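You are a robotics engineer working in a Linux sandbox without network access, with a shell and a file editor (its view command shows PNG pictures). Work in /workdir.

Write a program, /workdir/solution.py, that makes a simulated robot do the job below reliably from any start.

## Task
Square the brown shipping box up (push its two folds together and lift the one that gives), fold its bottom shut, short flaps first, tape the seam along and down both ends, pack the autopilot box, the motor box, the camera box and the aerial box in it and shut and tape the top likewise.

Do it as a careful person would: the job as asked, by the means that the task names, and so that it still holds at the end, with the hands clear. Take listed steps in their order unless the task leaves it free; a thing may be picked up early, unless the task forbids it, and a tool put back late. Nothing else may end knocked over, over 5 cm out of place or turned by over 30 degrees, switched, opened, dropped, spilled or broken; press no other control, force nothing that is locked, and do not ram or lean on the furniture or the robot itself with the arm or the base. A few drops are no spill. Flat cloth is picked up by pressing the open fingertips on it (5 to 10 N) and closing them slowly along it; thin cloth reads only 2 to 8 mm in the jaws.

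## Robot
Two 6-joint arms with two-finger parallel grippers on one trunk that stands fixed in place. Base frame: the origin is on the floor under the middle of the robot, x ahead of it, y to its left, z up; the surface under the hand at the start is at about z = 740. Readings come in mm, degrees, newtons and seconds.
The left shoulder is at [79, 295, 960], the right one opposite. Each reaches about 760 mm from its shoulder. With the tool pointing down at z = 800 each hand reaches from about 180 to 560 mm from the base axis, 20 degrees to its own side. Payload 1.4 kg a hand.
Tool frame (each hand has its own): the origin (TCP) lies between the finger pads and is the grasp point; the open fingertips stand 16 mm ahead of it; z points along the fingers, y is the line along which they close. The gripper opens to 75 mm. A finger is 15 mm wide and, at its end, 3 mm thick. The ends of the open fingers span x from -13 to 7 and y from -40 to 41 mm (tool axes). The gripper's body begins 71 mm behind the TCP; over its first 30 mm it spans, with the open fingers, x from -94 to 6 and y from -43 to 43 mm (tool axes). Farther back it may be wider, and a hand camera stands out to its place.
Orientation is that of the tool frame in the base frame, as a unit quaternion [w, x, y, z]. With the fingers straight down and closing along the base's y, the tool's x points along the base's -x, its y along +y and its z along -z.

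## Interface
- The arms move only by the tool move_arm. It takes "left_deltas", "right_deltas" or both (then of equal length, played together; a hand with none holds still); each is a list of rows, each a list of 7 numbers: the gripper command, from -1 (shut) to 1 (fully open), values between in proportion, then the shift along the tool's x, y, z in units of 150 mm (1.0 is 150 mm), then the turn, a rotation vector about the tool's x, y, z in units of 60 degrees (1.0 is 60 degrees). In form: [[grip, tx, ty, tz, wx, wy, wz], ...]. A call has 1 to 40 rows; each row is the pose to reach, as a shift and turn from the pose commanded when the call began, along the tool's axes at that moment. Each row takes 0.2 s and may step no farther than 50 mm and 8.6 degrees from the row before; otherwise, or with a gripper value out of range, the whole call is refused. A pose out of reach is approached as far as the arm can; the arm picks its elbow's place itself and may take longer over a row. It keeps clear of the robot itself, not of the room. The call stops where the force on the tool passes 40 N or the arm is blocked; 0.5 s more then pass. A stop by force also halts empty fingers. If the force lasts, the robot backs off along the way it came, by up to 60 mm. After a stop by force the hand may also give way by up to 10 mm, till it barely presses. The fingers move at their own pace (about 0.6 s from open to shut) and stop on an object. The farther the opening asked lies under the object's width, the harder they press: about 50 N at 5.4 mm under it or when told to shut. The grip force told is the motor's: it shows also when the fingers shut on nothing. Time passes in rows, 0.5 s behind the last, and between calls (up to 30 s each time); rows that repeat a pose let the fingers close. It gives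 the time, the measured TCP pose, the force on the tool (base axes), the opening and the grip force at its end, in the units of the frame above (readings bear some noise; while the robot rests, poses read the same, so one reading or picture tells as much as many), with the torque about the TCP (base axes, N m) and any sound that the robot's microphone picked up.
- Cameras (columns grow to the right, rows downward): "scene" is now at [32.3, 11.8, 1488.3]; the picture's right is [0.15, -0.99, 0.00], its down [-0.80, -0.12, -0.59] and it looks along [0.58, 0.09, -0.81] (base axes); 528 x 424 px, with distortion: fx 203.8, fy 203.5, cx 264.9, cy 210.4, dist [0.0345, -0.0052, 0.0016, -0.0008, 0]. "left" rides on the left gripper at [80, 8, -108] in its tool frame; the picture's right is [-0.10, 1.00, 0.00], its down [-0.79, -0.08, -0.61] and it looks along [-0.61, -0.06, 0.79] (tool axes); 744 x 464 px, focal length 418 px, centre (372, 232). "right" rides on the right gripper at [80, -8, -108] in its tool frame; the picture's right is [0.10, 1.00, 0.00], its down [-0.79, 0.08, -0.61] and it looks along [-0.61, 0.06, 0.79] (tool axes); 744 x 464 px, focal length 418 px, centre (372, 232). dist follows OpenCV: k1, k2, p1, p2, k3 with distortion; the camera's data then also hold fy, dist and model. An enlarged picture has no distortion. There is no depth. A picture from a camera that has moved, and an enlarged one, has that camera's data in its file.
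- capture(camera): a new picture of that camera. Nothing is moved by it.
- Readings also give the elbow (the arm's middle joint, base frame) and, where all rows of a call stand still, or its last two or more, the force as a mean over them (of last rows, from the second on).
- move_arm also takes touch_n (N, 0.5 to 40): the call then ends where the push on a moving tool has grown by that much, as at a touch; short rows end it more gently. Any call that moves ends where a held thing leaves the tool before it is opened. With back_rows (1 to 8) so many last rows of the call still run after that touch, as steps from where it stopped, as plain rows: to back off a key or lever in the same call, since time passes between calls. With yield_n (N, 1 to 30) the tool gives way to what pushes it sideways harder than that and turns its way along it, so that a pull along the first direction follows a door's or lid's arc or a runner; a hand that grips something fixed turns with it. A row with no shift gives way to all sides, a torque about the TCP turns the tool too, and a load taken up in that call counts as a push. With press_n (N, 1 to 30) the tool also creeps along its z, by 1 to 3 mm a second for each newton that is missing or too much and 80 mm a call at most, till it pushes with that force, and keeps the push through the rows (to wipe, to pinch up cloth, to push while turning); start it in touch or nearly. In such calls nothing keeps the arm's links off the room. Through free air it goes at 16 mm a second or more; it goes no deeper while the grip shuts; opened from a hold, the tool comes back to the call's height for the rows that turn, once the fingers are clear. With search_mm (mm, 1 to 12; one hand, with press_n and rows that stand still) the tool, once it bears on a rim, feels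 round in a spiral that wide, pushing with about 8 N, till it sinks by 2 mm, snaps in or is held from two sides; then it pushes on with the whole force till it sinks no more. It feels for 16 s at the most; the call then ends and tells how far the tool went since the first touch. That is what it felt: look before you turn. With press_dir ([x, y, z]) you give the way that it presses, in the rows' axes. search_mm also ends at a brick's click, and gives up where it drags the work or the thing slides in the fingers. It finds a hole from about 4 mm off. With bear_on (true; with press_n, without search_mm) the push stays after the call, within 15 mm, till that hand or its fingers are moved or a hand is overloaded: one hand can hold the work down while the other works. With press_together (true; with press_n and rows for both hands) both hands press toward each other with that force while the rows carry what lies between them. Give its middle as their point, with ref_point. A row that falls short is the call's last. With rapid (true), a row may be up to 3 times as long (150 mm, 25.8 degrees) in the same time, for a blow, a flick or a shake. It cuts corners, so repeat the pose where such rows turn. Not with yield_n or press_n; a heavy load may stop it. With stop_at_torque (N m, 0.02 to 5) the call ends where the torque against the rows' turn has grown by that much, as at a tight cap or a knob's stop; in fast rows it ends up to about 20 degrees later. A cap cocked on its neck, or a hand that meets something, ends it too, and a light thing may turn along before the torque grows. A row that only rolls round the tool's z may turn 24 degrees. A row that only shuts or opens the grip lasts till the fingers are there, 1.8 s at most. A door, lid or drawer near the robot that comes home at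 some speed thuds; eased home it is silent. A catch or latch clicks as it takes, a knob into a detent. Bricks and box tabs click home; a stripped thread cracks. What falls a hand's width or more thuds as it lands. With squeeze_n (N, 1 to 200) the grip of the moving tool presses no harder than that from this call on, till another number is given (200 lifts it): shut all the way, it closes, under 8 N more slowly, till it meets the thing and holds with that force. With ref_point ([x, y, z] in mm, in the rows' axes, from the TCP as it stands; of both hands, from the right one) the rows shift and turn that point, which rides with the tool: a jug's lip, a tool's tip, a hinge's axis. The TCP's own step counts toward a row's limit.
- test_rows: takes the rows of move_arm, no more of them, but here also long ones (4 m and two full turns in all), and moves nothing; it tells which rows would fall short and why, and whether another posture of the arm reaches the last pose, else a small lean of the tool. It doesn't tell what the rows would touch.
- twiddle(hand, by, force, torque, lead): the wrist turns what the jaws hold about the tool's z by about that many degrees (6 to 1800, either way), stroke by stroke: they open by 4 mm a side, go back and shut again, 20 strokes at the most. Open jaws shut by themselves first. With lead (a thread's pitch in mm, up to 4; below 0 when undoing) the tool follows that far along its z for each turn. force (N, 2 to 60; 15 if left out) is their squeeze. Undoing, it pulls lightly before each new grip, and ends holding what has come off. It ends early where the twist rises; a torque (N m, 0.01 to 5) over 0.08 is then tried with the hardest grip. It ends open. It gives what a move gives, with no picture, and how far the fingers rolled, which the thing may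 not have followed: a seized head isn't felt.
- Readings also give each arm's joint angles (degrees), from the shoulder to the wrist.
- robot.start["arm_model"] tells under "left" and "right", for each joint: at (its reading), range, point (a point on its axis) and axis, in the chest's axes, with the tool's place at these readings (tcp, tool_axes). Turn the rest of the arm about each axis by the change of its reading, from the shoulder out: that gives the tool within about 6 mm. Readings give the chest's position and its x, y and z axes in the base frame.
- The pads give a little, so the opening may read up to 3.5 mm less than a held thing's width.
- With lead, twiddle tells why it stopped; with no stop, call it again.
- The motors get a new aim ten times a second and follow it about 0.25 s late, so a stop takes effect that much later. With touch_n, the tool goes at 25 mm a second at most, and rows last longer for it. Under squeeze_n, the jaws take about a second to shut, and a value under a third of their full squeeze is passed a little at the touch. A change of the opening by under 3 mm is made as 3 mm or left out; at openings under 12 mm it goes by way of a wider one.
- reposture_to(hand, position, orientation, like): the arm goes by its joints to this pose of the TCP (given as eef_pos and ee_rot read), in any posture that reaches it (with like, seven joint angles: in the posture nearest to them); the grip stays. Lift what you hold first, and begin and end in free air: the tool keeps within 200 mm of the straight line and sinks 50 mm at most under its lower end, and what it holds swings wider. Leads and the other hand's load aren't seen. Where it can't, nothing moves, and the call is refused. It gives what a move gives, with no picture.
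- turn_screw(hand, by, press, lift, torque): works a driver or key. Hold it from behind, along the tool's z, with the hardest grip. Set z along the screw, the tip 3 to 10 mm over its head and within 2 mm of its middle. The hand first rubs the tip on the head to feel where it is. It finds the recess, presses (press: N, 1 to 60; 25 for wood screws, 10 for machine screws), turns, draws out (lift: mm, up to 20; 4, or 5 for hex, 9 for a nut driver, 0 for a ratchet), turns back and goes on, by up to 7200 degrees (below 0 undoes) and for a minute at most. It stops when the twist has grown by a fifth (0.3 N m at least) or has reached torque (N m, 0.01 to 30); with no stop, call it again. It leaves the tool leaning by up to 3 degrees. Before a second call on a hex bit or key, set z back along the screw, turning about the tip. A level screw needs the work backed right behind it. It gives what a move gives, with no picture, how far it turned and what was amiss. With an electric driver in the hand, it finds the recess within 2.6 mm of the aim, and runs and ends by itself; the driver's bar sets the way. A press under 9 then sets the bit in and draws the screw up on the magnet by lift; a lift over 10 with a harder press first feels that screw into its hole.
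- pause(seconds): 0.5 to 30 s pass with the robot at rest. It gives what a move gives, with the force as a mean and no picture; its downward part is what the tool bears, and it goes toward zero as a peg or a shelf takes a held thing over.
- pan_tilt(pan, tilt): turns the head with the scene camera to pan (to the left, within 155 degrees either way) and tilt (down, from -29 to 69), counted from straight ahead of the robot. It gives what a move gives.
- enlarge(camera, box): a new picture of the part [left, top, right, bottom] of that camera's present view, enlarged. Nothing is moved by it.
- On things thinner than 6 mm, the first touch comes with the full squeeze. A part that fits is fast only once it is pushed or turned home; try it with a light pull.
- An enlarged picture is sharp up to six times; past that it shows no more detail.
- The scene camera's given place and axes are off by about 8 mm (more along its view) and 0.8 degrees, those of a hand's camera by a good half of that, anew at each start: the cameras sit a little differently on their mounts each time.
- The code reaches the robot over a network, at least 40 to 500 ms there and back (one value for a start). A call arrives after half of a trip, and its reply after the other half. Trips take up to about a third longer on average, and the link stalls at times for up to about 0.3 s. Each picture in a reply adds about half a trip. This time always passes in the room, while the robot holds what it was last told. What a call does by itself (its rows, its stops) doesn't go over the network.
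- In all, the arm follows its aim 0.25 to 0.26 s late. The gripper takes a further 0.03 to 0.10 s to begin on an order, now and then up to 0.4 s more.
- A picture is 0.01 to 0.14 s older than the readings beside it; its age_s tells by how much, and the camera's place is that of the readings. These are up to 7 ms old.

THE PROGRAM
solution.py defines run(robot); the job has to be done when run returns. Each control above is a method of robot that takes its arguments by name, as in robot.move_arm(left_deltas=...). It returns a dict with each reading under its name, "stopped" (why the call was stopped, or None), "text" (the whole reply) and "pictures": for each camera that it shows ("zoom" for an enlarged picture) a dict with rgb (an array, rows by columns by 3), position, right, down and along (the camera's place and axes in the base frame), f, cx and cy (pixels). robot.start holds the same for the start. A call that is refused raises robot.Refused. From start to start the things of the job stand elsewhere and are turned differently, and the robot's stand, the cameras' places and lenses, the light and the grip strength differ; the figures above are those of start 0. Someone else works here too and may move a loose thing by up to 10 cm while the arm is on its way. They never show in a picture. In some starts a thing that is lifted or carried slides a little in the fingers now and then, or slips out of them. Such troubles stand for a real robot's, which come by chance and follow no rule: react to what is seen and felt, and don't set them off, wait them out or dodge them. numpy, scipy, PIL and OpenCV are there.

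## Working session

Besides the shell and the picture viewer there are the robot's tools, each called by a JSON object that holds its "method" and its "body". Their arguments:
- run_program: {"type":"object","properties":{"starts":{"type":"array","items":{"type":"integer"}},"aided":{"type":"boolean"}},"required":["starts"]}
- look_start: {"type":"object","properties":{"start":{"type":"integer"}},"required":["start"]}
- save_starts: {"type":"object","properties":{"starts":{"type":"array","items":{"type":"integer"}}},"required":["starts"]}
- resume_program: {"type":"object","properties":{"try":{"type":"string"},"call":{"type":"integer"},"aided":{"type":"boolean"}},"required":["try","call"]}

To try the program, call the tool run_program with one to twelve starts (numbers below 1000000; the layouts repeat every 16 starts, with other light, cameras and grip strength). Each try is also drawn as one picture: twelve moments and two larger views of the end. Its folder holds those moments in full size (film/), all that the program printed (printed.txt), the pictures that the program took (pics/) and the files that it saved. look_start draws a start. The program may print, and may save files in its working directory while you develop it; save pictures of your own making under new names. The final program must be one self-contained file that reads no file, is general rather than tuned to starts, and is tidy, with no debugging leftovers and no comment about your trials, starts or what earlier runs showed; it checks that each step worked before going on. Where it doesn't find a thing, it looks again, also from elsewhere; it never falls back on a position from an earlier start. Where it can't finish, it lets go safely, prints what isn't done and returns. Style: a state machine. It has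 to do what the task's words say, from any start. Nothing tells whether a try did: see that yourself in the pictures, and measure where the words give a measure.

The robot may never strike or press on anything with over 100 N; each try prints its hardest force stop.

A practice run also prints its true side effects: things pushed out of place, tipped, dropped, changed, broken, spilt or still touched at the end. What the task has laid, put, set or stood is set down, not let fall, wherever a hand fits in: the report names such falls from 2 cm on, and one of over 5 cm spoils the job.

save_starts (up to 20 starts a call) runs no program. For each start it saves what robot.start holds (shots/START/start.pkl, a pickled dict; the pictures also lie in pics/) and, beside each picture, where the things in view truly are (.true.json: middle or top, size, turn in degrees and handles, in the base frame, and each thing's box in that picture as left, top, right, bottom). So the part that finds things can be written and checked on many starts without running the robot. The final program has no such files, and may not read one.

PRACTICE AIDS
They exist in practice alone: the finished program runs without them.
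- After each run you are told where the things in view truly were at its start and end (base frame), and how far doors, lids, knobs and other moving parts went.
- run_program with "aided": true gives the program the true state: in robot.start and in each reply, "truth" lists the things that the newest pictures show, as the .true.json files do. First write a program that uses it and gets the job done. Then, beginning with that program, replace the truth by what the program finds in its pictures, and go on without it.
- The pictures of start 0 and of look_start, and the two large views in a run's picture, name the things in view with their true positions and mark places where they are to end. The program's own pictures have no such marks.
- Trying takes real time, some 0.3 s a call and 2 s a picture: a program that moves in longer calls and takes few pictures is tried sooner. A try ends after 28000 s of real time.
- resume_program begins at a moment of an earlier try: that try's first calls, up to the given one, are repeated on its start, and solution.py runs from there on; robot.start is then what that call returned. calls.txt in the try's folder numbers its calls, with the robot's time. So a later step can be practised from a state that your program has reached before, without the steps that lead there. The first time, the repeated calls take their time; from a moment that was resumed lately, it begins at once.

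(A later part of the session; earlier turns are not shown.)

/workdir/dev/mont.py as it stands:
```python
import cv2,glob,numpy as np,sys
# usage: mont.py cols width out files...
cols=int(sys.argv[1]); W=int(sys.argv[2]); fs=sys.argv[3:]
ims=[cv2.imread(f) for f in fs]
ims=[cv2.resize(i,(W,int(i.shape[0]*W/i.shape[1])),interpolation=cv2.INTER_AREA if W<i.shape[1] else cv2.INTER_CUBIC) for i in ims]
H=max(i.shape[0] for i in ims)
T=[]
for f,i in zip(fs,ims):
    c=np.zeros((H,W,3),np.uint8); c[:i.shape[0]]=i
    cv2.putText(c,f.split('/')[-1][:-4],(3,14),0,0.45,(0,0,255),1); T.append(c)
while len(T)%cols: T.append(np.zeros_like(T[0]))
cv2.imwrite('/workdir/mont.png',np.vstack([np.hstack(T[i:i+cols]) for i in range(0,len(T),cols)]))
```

{"method": "run_program", "body": {"starts": [497,498,501,502,503,504,505,507,508,509,510,511]}}

```text
start 497: the program ran to its end; ended at 1052 s after 670 calls; force stops 0; side effects: none; picture: runs/108_start497/film.png
truly, at the start (base frame, mm): brown shipping box middle [378.0, -268.0, 742.0], turned -1.0 degrees; autopilot box middle [307.0, 15.0, 755.0], turned -75.0 degrees; brown shipping box inside top [377.0, -313.0, 818.0], turned -1.0 degrees; motor box middle [243.0, -93.0, 760.0], turned -96.0 degrees; camera box middle [407.0, 35.0, 757.0], turned 126.0 degrees; aerial box middle [556.0, 53.0, 755.0], turned -120.0 degrees; brown shipping box left wall middle [343.0, -268.0, 748.0], turned to 2.0 degrees (shut 90.0, open 0.0); brown shipping box left bottom flap middle [341.0, -353.0, 748.0], turned to 0.0 degrees (shut 90.0, open 0.0); brown shipping box left top flap middle [344.0, -183.0, 748.0], turned to 0.0 degrees (shut 90.0, open 0.0); brown shipping box front bottom flap middle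 [376.0, -357.0, 742.0], turned to 0.0 degrees (shut 90.0, open 0.0); brown shipping box front top flap middle [379.0, -179.0, 742.0], turned to 0.0 degrees (shut 90.0, open 0.0); brown shipping box back wall middle [528.0, -270.0, 751.0], turned to 178.0 degrees (shut 90.0, open 0.0); brown shipping box back bottom flap middle [526.0, -359.0, 751.0], turned to 0.0 degrees (shut 90.0, open 0.0); brown shipping box back top flap middle [529.0, -182.0, 751.0], turned to 0.0 degrees (shut 90.0, open 0.0); brown shipping box right top flap middle [564.0, -186.0, 744.0], turned to -0.0 degrees (shut 90.0, open 0.0)
truly, at the end (base frame, mm): brown shipping box middle [515.0, -58.0, 792.0], turned -41.0 degrees; aerial box middle [530.0, -117.0, 762.0], turned 145.0 degrees
truly, parts that move: brown shipping box left wall turns from 90 (shut) to 0 (open) degrees: 2 at the start, 2 to 135 on the way, 90.3 at the end; brown shipping box left bottom flap turns from 90 (shut) to 0 (open) degrees: 0 at the start, -0.4 to 153.8 on the way, 89.7 at the end; brown shipping box left top flap turns from 90 (shut) to 0 (open) degrees: 0 at the start, -1.6 to 143.6 on the way, 90 at the end; brown shipping box front bottom flap turns from 90 (shut) to 0 (open) degrees: 0 at the start, -1.1 to 90.4 on the way, 90 at the end; brown shipping box front top flap turns from 90 (shut) to 0 (open) degrees: 0 at the start, -7.8 to 90.3 on the way, 90.3 at the end; brown shipping box back wall turns from 90 (shut) to 0 (open) degrees: 178 at the start, 45 to 178 on the way, 89.7 at the end; brown shipping box back bottom flap turns from 90 (shut) to 0 (open) degrees: 0 at the start, 0 to 90.4 on the way, 90 at the end; brown shipping box back top flap turns from 90 (shut) to 0 (open) degrees: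 0 at the start, -10.8 to 90.3 on the way, 90 at the end

start 498: the program ran to its end; ended at 1087 s after 669 calls; force stops 0; side effects: none; picture: runs/108_start498/film.png
truly, at the start (base frame, mm): brown shipping box middle [433.0, -257.0, 742.0], turned -90.0 degrees; autopilot box middle [479.0, 141.0, 755.0], turned -3.0 degrees; brown shipping box inside top [389.0, -258.0, 818.0], turned -90.0 degrees; motor box middle [324.0, 155.0, 760.0], turned 19.0 degrees; camera box middle [385.0, -77.0, 757.0], turned 33.0 degrees; aerial box middle [539.0, 46.0, 755.0], turned -146.0 degrees; brown shipping box left bottom flap middle [348.0, -223.0, 748.0], turned to 0.0 degrees (shut 90.0, open 0.0); brown shipping box front bottom flap middle [345.0, -258.0, 742.0], turned to 0.0 degrees (shut 90.0, open 0.0); brown shipping box left wall middle [433.0, -222.0, 748.0], turned to 2.0 degrees (shut 90.0, open 0.0); brown shipping box back bottom flap middle [346.0, -408.0, 751.0], turned to 0.0 degrees (shut 90.0, open 0.0); brown shipping box left top flap middle [518.0, -221.0, 748.0], turned to 0.0 degrees (shut 90.0, open 0.0); brown shipping box front top flap middle [522.0, -257.0, 742.0], turned to 0.0 degrees (shut 90.0, open 0.0); brown shipping box back wall middle [435.0, -407.0, 751.0], turned to 178.0 degrees (shut 90.0, open 0.0); brown shipping box back top flap middle [523.0, -406.0, 751.0], turned to 0.0 degrees (shut 90.0, open 0.0); leaflet middle [741.0, -241.0, 873.0], turned -94.0 degrees
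truly, at the end (base frame, mm): brown shipping box middle [513.0, -55.0, 792.0], turned -40.0 degrees; aerial box middle [536.0, -116.0, 762.0], turned 146.0 degrees
truly, parts that move: brown shipping box left bottom flap turns from 90 (shut) to 0 (open) degrees: 0 at the start, -0.6 to 153 on the way, 89.7 at the end; brown shipping box front bottom flap turns from 90 (shut) to 0 (open) degrees: 0 at the start, -1.6 to 90.3 on the way, 90 at the end; brown shipping box left wall turns from 90 (shut) to 0 (open) degrees: 2 at the start, 2 to 135 on the way, 90.2 at the end; brown shipping box back bottom flap turns from 90 (shut) to 0 (open) degrees: 0 at the start, 0 to 90.4 on the way, 90 at the end; brown shipping box left top flap turns from 90 (shut) to 0 (open) degrees: 0 at the start, -1.6 to 143.6 on the way, 90 at the end; brown shipping box front top flap turns from 90 (shut) to 0 (open) degrees: 0 at the start, -7.8 to 90.3 on the way, 90.3 at the end; brown shipping box back wall turns from 90 (shut) to 0 (open) degrees: 178 at the start, 45 to 178 on the way, 89.8 at the end; brown shipping box back top flap turns from 90 (shut) to 0 (open) degrees: 0 at the start, -10.3 to 90.3 on the way, 89.9 at the end

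start 501: the program ran to its end; ended at 1122 s after 678 calls; force stops 0; side effects: none; picture: runs/108_start501/film.png
truly, at the start (base frame, mm): brown shipping box middle [365.0, -161.0, 742.0], turned -78.0 degrees; autopilot box middle [351.0, 182.0, 755.0], turned -93.0 degrees; brown shipping box inside top [321.0, -170.0, 818.0], turned -78.0 degrees; motor box middle [647.0, 125.0, 760.0], turned 15.0 degrees; camera box middle [528.0, 95.0, 757.0], turned -65.0 degrees; aerial box middle [477.0, 302.0, 755.0], turned -38.0 degrees; brown shipping box left bottom flap middle [274.0, -144.0, 748.0], turned to 0.0 degrees (shut 90.0, open 0.0); brown shipping box left wall middle [357.0, -126.0, 748.0], turned to 2.0 degrees (shut 90.0, open 0.0); brown shipping box front bottom flap middle [278.0, -179.0, 742.0], turned to 0.0 degrees (shut 90.0, open 0.0); brown shipping box left top flap middle [441.0, -109.0, 748.0], turned to 0.0 degrees (shut 90.0, open 0.0); brown shipping box front top flap middle [452.0, -142.0, 742.0], turned to 0.0 degrees (shut 90.0, open 0.0); brown shipping box back bottom flap middle [309.0, -326.0, 751.0], turned to 0.0 degrees (shut 90.0, open 0.0); brown shipping box back wall middle [396.0, -307.0, 751.0], turned to 178.0 degrees (shut 90.0, open 0.0); brown shipping box back top flap middle [483.0, -289.0, 751.0], turned to 0.0 degrees (shut 90.0, open 0.0)
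truly, at the end (base frame, mm): brown shipping box middle [510.0, -55.0, 792.0], turned -39.0 degrees; aerial box middle [535.0, -114.0, 762.0], turned -35.0 degrees; red tape gun middle [448.0, -539.0, 769.0], turned -1.0 degrees
truly, parts that move: brown shipping box left bottom flap turns from 90 (shut) to 0 (open) degrees: 0 at the start, -1.4 to 149.6 on the way, 89.7 at the end; brown shipping box left wall turns from 90 (shut) to 0 (open) degrees: 2 at the start, 2 to 135 on the way, 90.2 at the end; brown shipping box front bottom flap turns from 90 (shut) to 0 (open) degrees: 0 at the start, -1 to 90.3 on the way, 90 at the end; brown shipping box left top flap turns from 90 (shut) to 0 (open) degrees: 0 at the start, -1.5 to 143.4 on the way, 90 at the end; brown shipping box front top flap turns from 90 (shut) to 0 (open) degrees: 0 at the start, -8.1 to 90.3 on the way, 90.3 at the end; brown shipping box back bottom flap turns from 90 (shut) to 0 (open) degrees: 0 at the start, 0 to 90.4 on the way, 90 at the end; brown shipping box back wall turns from 90 (shut) to 0 (open) degrees: 178 at the start, 45 to 178 on the way, 89.8 at the end; brown shipping box back top flap turns from 90 (shut) to 0 (open) degrees: 0 at the start, -10.4 to 90.3 on the way, 89.9 at the end
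pack: the shipping box has been moved

start 502: the program ran to its end; ended at 1149 s after 704 calls; force stops 0; side effects: none; picture: runs/108_start502/film.png
truly, at the start (base frame, mm): brown shipping box middle [279.0, -163.0, 742.0], turned -76.0 degrees; autopilot box middle [461.0, -108.0, 755.0], turned 83.0 degrees; brown shipping box inside top [236.0, -174.0, 818.0], turned -76.0 degrees; motor box middle [404.0, 94.0, 760.0], turned 108.0 degrees; camera box middle [302.0, 110.0, 757.0], turned 57.0 degrees; aerial box middle [573.0, 82.0, 755.0], turned -11.0 degrees; brown shipping box back wall middle [314.0, -309.0, 751.0], turned to 178.0 degrees (shut 90.0, open 0.0); brown shipping box back top flap middle [401.0, -288.0, 751.0], turned to 0.0 degrees (shut 90.0, open 0.0); brown shipping box back bottom flap middle [228.0, -330.0, 751.0], turned to 0.0 degrees (shut 90.0, open 0.0); brown shipping box left top flap middle [353.0, -109.0, 748.0], turned to 0.0 degrees (shut 90.0, open 0.0); brown shipping box left wall middle [271.0, -129.0, 748.0], turned to 2.0 degrees (shut 90.0, open 0.0); brown shipping box front top flap middle [365.0, -143.0, 742.0], turned to 0.0 degrees (shut 90.0, open 0.0); brown shipping box front bottom flap middle [193.0, -184.0, 742.0], turned to 0.0 degrees (shut 90.0, open 0.0); brown shipping box left bottom flap middle [188.0, -149.0, 748.0], turned to 0.0 degrees (shut 90.0, open 0.0); red tape gun middle [417.0, -525.0, 769.0], turned -4.0 degrees; leaflet middle [699.0, -212.0, 873.0], turned -78.0 degrees
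truly, at the end (base frame, mm): brown shipping box middle [519.0, -53.0, 792.0], turned -37.0 degrees; aerial box middle [543.0, -112.0, 762.0], turned -33.0 degrees; red tape gun middle [426.0, -535.0, 769.0], turned -1.0 degrees
truly, parts that move: brown shipping box back wall turns from 90 (shut) to 0 (open) degrees: 178 at the start, 45 to 178 on the way, 89.6 at the end; brown shipping box back top flap turns from 90 (shut) to 0 (open) degrees: 0 at the start, -10 to 90.3 on the way, 89.9 at the end; brown shipping box back bottom flap turns from 90 (shut) to 0 (open) degrees: 0 at the start, -1.2 to 90.4 on the way, 90 at the end; brown shipping box left top flap turns from 90 (shut) to 0 (open) degrees: 0 at the start, -1.5 to 143.7 on the way, 90 at the end; brown shipping box left wall turns from 90 (shut) to 0 (open) degrees: 2 at the start, 2 to 135 on the way, 90.4 at the end; brown shipping box front top flap turns from 90 (shut) to 0 (open) degrees: 0 at the start, -7.6 to 90.3 on the way, 90.3 at the end; brown shipping box front bottom flap turns from 90 (shut) to 0 (open) degrees: 0 at the start, 0 to 90.4 on the way, 90 at the end; brown shipping box left bottom flap turns from 90 (shut) to 0 (open) degrees: 0 at the start, 0 to 157.7 on the way, 89.7 at the end
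pack: the shipping box has been moved

start 503: the program ran to its end; ended at 1240 s after 839 calls; force stops 0; side effects: none; picture: runs/108_start503/film.png
truly, at the start (base frame, mm): brown shipping box middle [517.0, -102.0, 742.0], turned -82.0 degrees; autopilot box middle [574.0, 237.0, 755.0], turned 15.0 degrees; brown shipping box inside top [473.0, -108.0, 818.0], turned -82.0 degrees; motor box middle [379.0, 159.0, 760.0], turned -34.0 degrees; camera box middle [491.0, 109.0, 757.0], turned 153.0 degrees; aerial box middle [611.0, 132.0, 755.0], turned 28.0 degrees; brown shipping box left bottom flap middle [428.0, -78.0, 748.0], turned to 0.0 degrees (shut 90.0, open 0.0); brown shipping box front bottom flap middle [429.0, -114.0, 742.0], turned to 0.0 degrees (shut 90.0, open 0.0); brown shipping box back bottom flap middle [449.0, -262.0, 751.0], turned to 0.0 degrees (shut 90.0, open 0.0); brown shipping box left wall middle [512.0, -67.0, 748.0], turned to 2.0 degrees (shut 90.0, open 0.0); brown shipping box back wall middle [537.0, -250.0, 751.0], turned to 178.0 degrees (shut 90.0, open 0.0); brown shipping box left top flap middle [596.0, -55.0, 748.0], turned to 0.0 degrees (shut 90.0, open 0.0); brown shipping box front top flap middle [605.0, -90.0, 742.0], turned to 0.0 degrees (shut 90.0, open 0.0); brown shipping box back top flap middle [625.0, -238.0, 751.0], turned to 0.0 degrees (shut 90.0, open 0.0)
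truly, at the end (base frame, mm): brown shipping box middle [506.0, -48.0, 792.0], turned -36.0 degrees; aerial box middle [532.0, -107.0, 762.0], turned -33.0 degrees
truly, parts that move: brown shipping box left bottom flap turns from 90 (shut) to 0 (open) degrees: 0 at the start, -0.7 to 151.4 on the way, 89.7 at the end; brown shipping box front bottom flap turns from 90 (shut) to 0 (open) degrees: 0 at the start, -0.1 to 90.3 on the way, 90 at the end; brown shipping box back bottom flap turns from 90 (shut) to 0 (open) degrees: 0 at the start, 0 to 90.3 on the way, 90 at the end; brown shipping box left wall turns from 90 (shut) to 0 (open) degrees: 2 at the start, 2 to 135 on the way, 90.4 at the end; brown shipping box back wall turns from 90 (shut) to 0 (open) degrees: 178 at the start, 45 to 178 on the way, 89.6 at the end; brown shipping box left top flap turns from 90 (shut) to 0 (open) degrees: 0 at the start, -1.5 to 143.6 on the way, 90 at the end; brown shipping box front top flap turns from 90 (shut) to 0 (open) degrees: 0 at the start, -7.1 to 90.3 on the way, 90.3 at the end; brown shipping box back top flap turns from 90 (shut) to 0 (open) degrees: 0 at the start, -10.3 to 90.3 on the way, 90 at the end
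clear: the camera box is no longer where it was
tape_seam: the roller is stuck

start 504: the program ran to its end; ended at 1066 s after 640 calls; force stops 0; side effects: none; picture: runs/108_start504/film.png
truly, at the start (base frame, mm): brown shipping box middle [432.0, -5.0, 742.0], turned -74.0 degrees; autopilot box middle [319.0, 205.0, 755.0], turned -103.0 degrees; brown shipping box inside top [389.0, -17.0, 818.0], turned -74.0 degrees; motor box middle [700.0, 182.0, 760.0], turned 86.0 degrees; camera box middle [434.0, 303.0, 757.0], turned -150.0 degrees; aerial box middle [536.0, 271.0, 755.0], turned 127.0 degrees; brown shipping box left bottom flap middle [341.0, 6.0, 748.0], turned to 0.0 degrees (shut 90.0, open 0.0); brown shipping box front bottom flap middle [346.0, -28.0, 742.0], turned to 0.0 degrees (shut 90.0, open 0.0); brown shipping box left wall middle [423.0, 29.0, 748.0], turned to 2.0 degrees (shut 90.0, open 0.0); brown shipping box back bottom flap middle [387.0, -173.0, 751.0], turned to 0.0 degrees (shut 90.0, open 0.0); brown shipping box back wall middle [472.0, -149.0, 751.0], turned to 178.0 degrees (shut 90.0, open 0.0); brown shipping box left top flap middle [504.0, 52.0, 748.0], turned to 0.0 degrees (shut 90.0, open 0.0); brown shipping box front top flap middle [518.0, 19.0, 742.0], turned to 0.0 degrees (shut 90.0, open 0.0); brown shipping box back top flap middle [558.0, -125.0, 751.0], turned to 0.0 degrees (shut 90.0, open 0.0)
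truly, at the end (base frame, mm): brown shipping box middle [503.0, -54.0, 792.0], turned -36.0 degrees; aerial box middle [527.0, -111.0, 762.0], turned 150.0 degrees
truly, parts that move: brown shipping box left bottom flap turns from 90 (shut) to 0 (open) degrees: 0 at the start, -0.7 to 153.1 on the way, 89.7 at the end; brown shipping box front bottom flap turns from 90 (shut) to 0 (open) degrees: 0 at the start, -1 to 90.3 on the way, 90 at the end; brown shipping box left wall turns from 90 (shut) to 0 (open) degrees: 2 at the start, 2 to 135 on the way, 90.4 at the end; brown shipping box back bottom flap turns from 90 (shut) to 0 (open) degrees: 0 at the start, -0.1 to 90.3 on the way, 90 at the end; brown shipping box back wall turns from 90 (shut) to 0 (open) degrees: 178 at the start, 45 to 178 on the way, 89.6 at the end; brown shipping box left top flap turns from 90 (shut) to 0 (open) degrees: 0 at the start, -1.5 to 143.6 on the way, 90 at the end; brown shipping box front top flap turns from 90 (shut) to 0 (open) degrees: 0 at the start, -8 to 90.3 on the way, 90.3 at the end; brown shipping box back top flap turns from 90 (shut) to 0 (open) degrees: 0 at the start, -10.3 to 90.3 on the way, 89.9 at the end

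start 505: the program ran to its end; ended at 1064 s after 652 calls; force stops 0; side effects: none; picture: runs/108_start505/film.png
truly, at the start (base frame, mm): brown shipping box middle [439.0, -217.0, 742.0], turned -60.0 degrees; autopilot box middle [618.0, 56.0, 755.0], turned 27.0 degrees; brown shipping box inside top [400.0, -239.0, 818.0], turned -60.0 degrees; motor box middle [471.0, -26.0, 760.0], turned -90.0 degrees; camera box middle [331.0, 7.0, 757.0], turned -120.0 degrees; aerial box middle [367.0, 169.0, 755.0], turned 8.0 degrees; brown shipping box left bottom flap middle [348.0, -229.0, 748.0], turned to 0.0 degrees (shut 90.0, open 0.0); brown shipping box front bottom flap middle [362.0, -261.0, 742.0], turned to 0.0 degrees (shut 90.0, open 0.0); brown shipping box left wall middle [422.0, -187.0, 748.0], turned to 2.0 degrees (shut 90.0, open 0.0); brown shipping box left top flap middle [495.0, -144.0, 748.0], turned to 0.0 degrees (shut 90.0, open 0.0); brown shipping box front top flap middle [516.0, -173.0, 742.0], turned to 0.0 degrees (shut 90.0, open 0.0); brown shipping box back bottom flap middle [437.0, -391.0, 751.0], turned to 0.0 degrees (shut 90.0, open 0.0); brown shipping box back wall middle [514.0, -347.0, 751.0], turned to 178.0 degrees (shut 90.0, open 0.0); brown shipping box back top flap middle [591.0, -303.0, 751.0], turned to 0.0 degrees (shut 90.0, open 0.0)
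truly, at the end (base frame, mm): brown shipping box middle [512.0, -55.0, 792.0], turned -38.0 degrees; aerial box middle [532.0, -117.0, 762.0], turned -33.0 degrees
truly, parts that move: brown shipping box left bottom flap turns from 90 (shut) to 0 (open) degrees: 0 at the start, -0.4 to 152.6 on the way, 89.7 at the end; brown shipping box front bottom flap turns from 90 (shut) to 0 (open) degrees: 0 at the start, -0.2 to 90.3 on the way, 90 at the end; brown shipping box left wall turns from 90 (shut) to 0 (open) degrees: 2 at the start, 2 to 135 on the way, 90.2 at the end; brown shipping box left top flap turns from 90 (shut) to 0 (open) degrees: 0 at the start, -1.5 to 143.6 on the way, 90 at the end; brown shipping box front top flap turns from 90 (shut) to 0 (open) degrees: 0 at the start, -7.5 to 90.3 on the way, 90.3 at the end; brown shipping box back bottom flap turns from 90 (shut) to 0 (open) degrees: 0 at the start, -0.1 to 90.3 on the way, 90 at the end; brown shipping box back wall turns from 90 (shut) to 0 (open) degrees: 178 at the start, 45 to 178 on the way, 89.8 at the end; brown shipping box back top flap turns from 90 (shut) to 0 (open) degrees: 0 at the start, -11 to 90.3 on the way, 89.9 at the end

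start 507: the program ran to its end; ended at 1155 s after 713 calls; force stops 0; side effects: none; picture: runs/108_start507/film.png
truly, at the start (base frame, mm): brown shipping box middle [420.0, -237.0, 742.0], turned -101.0 degrees; autopilot box middle [427.0, 19.0, 755.0], turned -172.0 degrees; brown shipping box inside top [377.0, -229.0, 818.0], turned -101.0 degrees; motor box middle [641.0, 4.0, 760.0], turned -121.0 degrees; camera box middle [499.0, 112.0, 757.0], turned 165.0 degrees; aerial box middle [611.0, 157.0, 755.0], turned -99.0 degrees; brown shipping box front bottom flap middle [333.0, -221.0, 742.0], turned to 0.0 degrees (shut 90.0, open 0.0); brown shipping box left bottom flap middle [343.0, -187.0, 748.0], turned to 0.0 degrees (shut 90.0, open 0.0); brown shipping box left wall middle [427.0, -203.0, 748.0], turned to 2.0 degrees (shut 90.0, open 0.0); brown shipping box back bottom flap middle [305.0, -368.0, 751.0], turned to 0.0 degrees (shut 90.0, open 0.0); brown shipping box back wall middle [392.0, -384.0, 751.0], turned to 178.0 degrees (shut 90.0, open 0.0); brown shipping box left top flap middle [510.0, -218.0, 748.0], turned to 0.0 degrees (shut 90.0, open 0.0); brown shipping box front top flap middle [508.0, -254.0, 742.0], turned to 0.0 degrees (shut 90.0, open 0.0); brown shipping box back top flap middle [480.0, -401.0, 751.0], turned to 0.0 degrees (shut 90.0, open 0.0)
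truly, at the end (base frame, mm): brown shipping box middle [510.0, -54.0, 792.0], turned -38.0 degrees; aerial box middle [532.0, -109.0, 762.0], turned 148.0 degrees
truly, parts that move: brown shipping box front bottom flap turns from 90 (shut) to 0 (open) degrees: 0 at the start, -0.3 to 90.4 on the way, 90 at the end; brown shipping box left bottom flap turns from 90 (shut) to 0 (open) degrees: 0 at the start, -0.5 to 155.2 on the way, 89.7 at the end; brown shipping box left wall turns from 90 (shut) to 0 (open) degrees: 2 at the start, 2 to 135 on the way, 90.3 at the end; brown shipping box back bottom flap turns from 90 (shut) to 0 (open) degrees: 0 at the start, -0.1 to 90.4 on the way, 90 at the end; brown shipping box back wall turns from 90 (shut) to 0 (open) degrees: 178 at the start, 45 to 178 on the way, 89.7 at the end; brown shipping box left top flap turns from 90 (shut) to 0 (open) degrees: 0 at the start, -1.5 to 143.6 on the way, 90 at the end; brown shipping box front top flap turns from 90 (shut) to 0 (open) degrees: 0 at the start, -7.7 to 90.3 on the way, 90.3 at the end; brown shipping box back top flap turns from 90 (shut) to 0 (open) degrees: 0 at the start, -10.3 to 90.3 on the way, 90 at the end

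start 508: the program ran to its end; ended at 1071 s after 632 calls; force stops 0; side effects: none; picture: runs/108_start508/film.png
truly, at the start (base frame, mm): brown shipping box middle [460.0, 27.0, 742.0], turned -80.0 degrees; autopilot box middle [297.0, 362.0, 755.0], turned 94.0 degrees; brown shipping box inside top [416.0, 19.0, 818.0], turned -80.0 degrees; motor box middle [429.0, 304.0, 760.0], turned -36.0 degrees; camera box middle [603.0, 285.0, 757.0], turned -61.0 degrees; aerial box middle [256.0, 121.0, 755.0], turned -14.0 degrees; brown shipping box front bottom flap middle [372.0, 12.0, 742.0], turned to 0.0 degrees (shut 90.0, open 0.0); brown shipping box left bottom flap middle [370.0, 47.0, 748.0], turned to 0.0 degrees (shut 90.0, open 0.0); brown shipping box back bottom flap middle [397.0, -136.0, 751.0], turned to 0.0 degrees (shut 90.0, open 0.0); brown shipping box left wall middle [454.0, 61.0, 748.0], turned to 2.0 degrees (shut 90.0, open 0.0); brown shipping box back wall middle [485.0, -121.0, 751.0], turned to 178.0 degrees (shut 90.0, open 0.0); brown shipping box left top flap middle [538.0, 75.0, 748.0], turned to 0.0 degrees (shut 90.0, open 0.0); brown shipping box front top flap middle [547.0, 41.0, 742.0], turned to 0.0 degrees (shut 90.0, open 0.0); brown shipping box back top flap middle [572.0, -107.0, 751.0], turned to 0.0 degrees (shut 90.0, open 0.0)
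truly, at the end (base frame, mm): brown shipping box middle [505.0, -53.0, 792.0], turned -38.0 degrees; aerial box middle [530.0, -113.0, 762.0], turned -32.0 degrees; red tape gun middle [443.0, -506.0, 769.0], turned 27.0 degrees
truly, parts that move: brown shipping box front bottom flap turns from 90 (shut) to 0 (open) degrees: 0 at the start, -0.3 to 90.3 on the way, 90 at the end; brown shipping box left bottom flap turns from 90 (shut) to 0 (open) degrees: 0 at the start, -0.5 to 153.5 on the way, 89.7 at the end; brown shipping box back bottom flap turns from 90 (shut) to 0 (open) degrees: 0 at the start, 0 to 90.3 on the way, 90 at the end; brown shipping box left wall turns from 90 (shut) to 0 (open) degrees: 2 at the start, 2 to 135 on the way, 90.3 at the end; brown shipping box back wall turns from 90 (shut) to 0 (open) degrees: 178 at the start, 45 to 178 on the way, 89.7 at the end; brown shipping box left top flap turns from 90 (shut) to 0 (open) degrees: 0 at the start, -1.1 to 143.5 on the way, 90 at the end; brown shipping box front top flap turns from 90 (shut) to 0 (open) degrees: 0 at the start, -8.5 to 90.3 on the way, 90.3 at the end; brown shipping box back top flap turns from 90 (shut) to 0 (open) degrees: 0 at the start, -10.6 to 90.3 on the way, 90.1 at the end
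pack: the camera box is no longer where it was
pack: a move was stopped: stopped in row 7 (left hand): the held thing left the tool; the commanded pose is now the measured one

start 509: the program ran to its end; ended at 1288 s after 703 calls; force stops 0; side effects: none; picture: runs/108_start509/film.png
truly, at the start (base frame, mm): autopilot box middle [555.0, 270.0, 755.0], turned -180.0 degrees; brown shipping box inside top [505.0, -73.0, 818.0], turned -114.0 degrees; motor box middle [742.0, 173.0, 760.0], turned -57.0 degrees; camera box middle [522.0, 129.0, 757.0], turned -35.0 degrees; aerial box middle [414.0, 181.0, 755.0], turned -175.0 degrees; brown shipping box back bottom flap middle [403.0, -191.0, 751.0], turned to 0.0 degrees (shut 90.0, open 0.0); brown shipping box right bottom flap middle [393.0, -225.0, 744.0], turned to -0.0 degrees (shut 90.0, open 0.0); brown shipping box left bottom flap middle [483.0, -24.0, 748.0], turned to 0.0 degrees (shut 90.0, open 0.0); brown shipping box front bottom flap middle [465.0, -55.0, 742.0], turned to 0.0 degrees (shut 90.0, open 0.0); brown shipping box back wall middle [484.0, -228.0, 751.0], turned to 178.0 degrees (shut 90.0, open 0.0); brown shipping box left wall middle [560.0, -59.0, 748.0], turned to 2.0 degrees (shut 90.0, open 0.0); brown shipping box back top flap middle [565.0, -264.0, 751.0], turned to 0.0 degrees (shut 90.0, open 0.0); brown shipping box front top flap middle [627.0, -127.0, 742.0], turned to 0.0 degrees (shut 90.0, open 0.0); brown shipping box left top flap middle [638.0, -94.0, 748.0], turned to 0.0 degrees (shut 90.0, open 0.0)
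truly, at the end (base frame, mm): brown shipping box middle [515.0, -55.0, 792.0], turned -39.0 degrees; aerial box middle [532.0, -120.0, 762.0], turned 144.0 degrees
truly, parts that move: brown shipping box back bottom flap turns from 90 (shut) to 0 (open) degrees: 0 at the start, 0 to 90.4 on the way, 90 at the end; brown shipping box right bottom flap turns from 90 (shut) to 0 (open) degrees: -0 at the start, -0.1 to 155 on the way, 89.7 at the end; brown shipping box left bottom flap turns from 90 (shut) to 0 (open) degrees: 0 at the start, -0.9 to 150.6 on the way, 89.7 at the end; brown shipping box front bottom flap turns from 90 (shut) to 0 (open) degrees: 0 at the start, -0.3 to 90.3 on the way, 90 at the end; brown shipping box back wall turns from 90 (shut) to 0 (open) degrees: 178 at the start, 45 to 178 on the way, 89.7 at the end; brown shipping box left wall turns from 90 (shut) to 0 (open) degrees: 2 at the start, 2 to 135 on the way, 90.3 at the end; brown shipping box back top flap turns from 90 (shut) to 0 (open) degrees: 0 at the start, -10.3 to 90.3 on the way, 89.9 at the end; brown shipping box front top flap turns from 90 (shut) to 0 (open) degrees: 0 at the start, -8 to 90.3 on the way, 90.3 at the end
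clear: a move was stopped: stopped in row 3 (left hand): the held thing left the tool; the commanded pose is now the measured one

start 510: the program ran to its end; ended at 1143 s after 670 calls; force stops 1, the hardest at 40 N; side effects: none; picture: runs/108_start510/film.png
truly, at the start (base frame, mm): autopilot box middle [379.0, 40.0, 755.0], turned -156.0 degrees; brown shipping box inside top [494.0, -239.0, 818.0], turned -109.0 degrees; motor box middle [500.0, 53.0, 760.0], turned 118.0 degrees; camera box middle [338.0, -90.0, 757.0], turned -161.0 degrees; aerial box middle [565.0, 204.0, 755.0], turned -149.0 degrees; brown shipping box back bottom flap middle [402.0, -365.0, 751.0], turned to 0.0 degrees (shut 90.0, open 0.0); brown shipping box front bottom flap middle [452.0, -224.0, 742.0], turned to 0.0 degrees (shut 90.0, open 0.0); brown shipping box back wall middle [486.0, -395.0, 751.0], turned to 178.0 degrees (shut 90.0, open 0.0); brown shipping box left bottom flap middle [467.0, -192.0, 748.0], turned to 0.0 degrees (shut 90.0, open 0.0); brown shipping box left wall middle [547.0, -220.0, 748.0], turned to 2.0 degrees (shut 90.0, open 0.0); brown shipping box back top flap middle [570.0, -424.0, 751.0], turned to 0.0 degrees (shut 90.0, open 0.0); brown shipping box front top flap middle [620.0, -283.0, 742.0], turned to 0.0 degrees (shut 90.0, open 0.0); brown shipping box left top flap middle [627.0, -249.0, 748.0], turned to 0.0 degrees (shut 90.0, open 0.0)
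truly, at the end (base frame, mm): brown shipping box middle [508.0, -48.0, 792.0], turned -36.0 degrees; aerial box middle [531.0, -104.0, 762.0], turned 149.0 degrees
truly, parts that move: brown shipping box back bottom flap turns from 90 (shut) to 0 (open) degrees: 0 at the start, -0.4 to 90.3 on the way, 90 at the end; brown shipping box front bottom flap turns from 90 (shut) to 0 (open) degrees: 0 at the start, 0 to 90.3 on the way, 90 at the end; brown shipping box back wall turns from 90 (shut) to 0 (open) degrees: 178 at the start, 45 to 178 on the way, 89.6 at the end; brown shipping box left bottom flap turns from 90 (shut) to 0 (open) degrees: 0 at the start, -0.5 to 153.5 on the way, 89.7 at the end; brown shipping box left wall turns from 90 (shut) to 0 (open) degrees: 2 at the start, 2 to 135 on the way, 90.4 at the end; brown shipping box back top flap turns from 90 (shut) to 0 (open) degrees: 0 at the start, -9.9 to 90.3 on the way, 89.9 at the end; brown shipping box front top flap turns from 90 (shut) to 0 (open) degrees: 0 at the start, -8.7 to 90.3 on the way, 90.3 at the end; brown shipping box left top flap turns from 90 (shut) to 0 (open) degrees: 0 at the start, -1.5 to 143.6 on the way, 90 at the end
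pack: a move was stopped: stopped in row 2 (left hand): the force on the tool passed its limit at 40 N (the readings are from after the stop); the commanded pose is now the measured one

start 511: the program ran to its end; ended at 1053 s after 677 calls; force stops 0; side effects: none; picture: runs/108_start511/film.png
truly, at the start (base frame, mm): autopilot box middle [482.0, 142.0, 755.0], turned -44.0 degrees; brown shipping box inside top [479.0, -101.0, 818.0], turned -96.0 degrees; motor box middle [442.0, 345.0, 760.0], turned -57.0 degrees; camera box middle [638.0, 44.0, 757.0], turned 52.0 degrees; aerial box middle [656.0, 183.0, 755.0], turned 163.0 degrees; brown shipping box front bottom flap middle [435.0, -97.0, 742.0], turned to 0.0 degrees (shut 90.0, open 0.0); brown shipping box back bottom flap middle [420.0, -246.0, 751.0], turned to 0.0 degrees (shut 90.0, open 0.0); brown shipping box left bottom flap middle [442.0, -62.0, 748.0], turned to 0.0 degrees (shut 90.0, open 0.0); brown shipping box back wall middle [509.0, -254.0, 751.0], turned to 178.0 degrees (shut 90.0, open 0.0); brown shipping box left wall middle [527.0, -70.0, 748.0], turned to 2.0 degrees (shut 90.0, open 0.0); brown shipping box left top flap middle [611.0, -79.0, 748.0], turned to 0.0 degrees (shut 90.0, open 0.0); brown shipping box front top flap middle [612.0, -114.0, 742.0], turned to 0.0 degrees (shut 90.0, open 0.0); brown shipping box back top flap middle [597.0, -263.0, 751.0], turned to 0.0 degrees (shut 90.0, open 0.0)
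truly, at the end (base frame, mm): brown shipping box middle [506.0, -56.0, 792.0], turned -37.0 degrees; aerial box middle [531.0, -114.0, 762.0], turned 144.0 degrees
truly, parts that move: brown shipping box front bottom flap turns from 90 (shut) to 0 (open) degrees: 0 at the start, -0.2 to 90.3 on the way, 90 at the end; brown shipping box back bottom flap turns from 90 (shut) to 0 (open) degrees: 0 at the start, -0.2 to 90.3 on the way, 90 at the end; brown shipping box left bottom flap turns from 90 (shut) to 0 (open) degrees: 0 at the start, -1 to 152.3 on the way, 89.7 at the end; brown shipping box back wall turns from 90 (shut) to 0 (open) degrees: 178 at the start, 45 to 178 on the way, 89.6 at the end; brown shipping box left wall turns from 90 (shut) to 0 (open) degrees: 2 at the start, 2 to 135 on the way, 90.4 at the end; brown shipping box left top flap turns from 90 (shut) to 0 (open) degrees: 0 at the start, -1.5 to 143.6 on the way, 90 at the end; brown shipping box front top flap turns from 90 (shut) to 0 (open) degrees: 0 at the start, -7.6 to 90.3 on the way, 90.3 at the end; brown shipping box back top flap turns from 90 (shut) to 0 (open) degrees: 0 at the start, -10.9 to 90.3 on the way, 90 at the end
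pack: the aerial box is no longer where it was
```

```bash
cd /workdir; cmp solution.py bak/solution_108.py && echo same; ls runs | grep '^108'; f=""; for d in runs/108_start*; do f="$f $(ls $d/pics/*zoom*.png | sort -V | tail -1)"; done; echo $f; python3 dev/mont.py 4 480 $f; ls runs/108_start510
```

```text
same
108_start497
108_start498
108_start501
108_start502
108_start503
108_start504
108_start505
108_start507
108_start508
108_start509
108_start510
108_start511
runs/108_start497/pics/727_zoom.png runs/108_start498/pics/725_zoom.png runs/108_start501/pics/734_zoom.png runs/108_start502/pics/763_zoom.png runs/108_start503/pics/899_zoom.png runs/108_start504/pics/695_zoom.png runs/108_start505/pics/709_zoom.png runs/108_start507/pics/771_zoom.png runs/108_start508/pics/688_zoom.png runs/108_start509/pics/763_zoom.png runs/108_start510/pics/726_zoom.png runs/108_start511/pics/734_zoom.png
calls.txt
film
film.png
pics
printed.txt
solution.py
```

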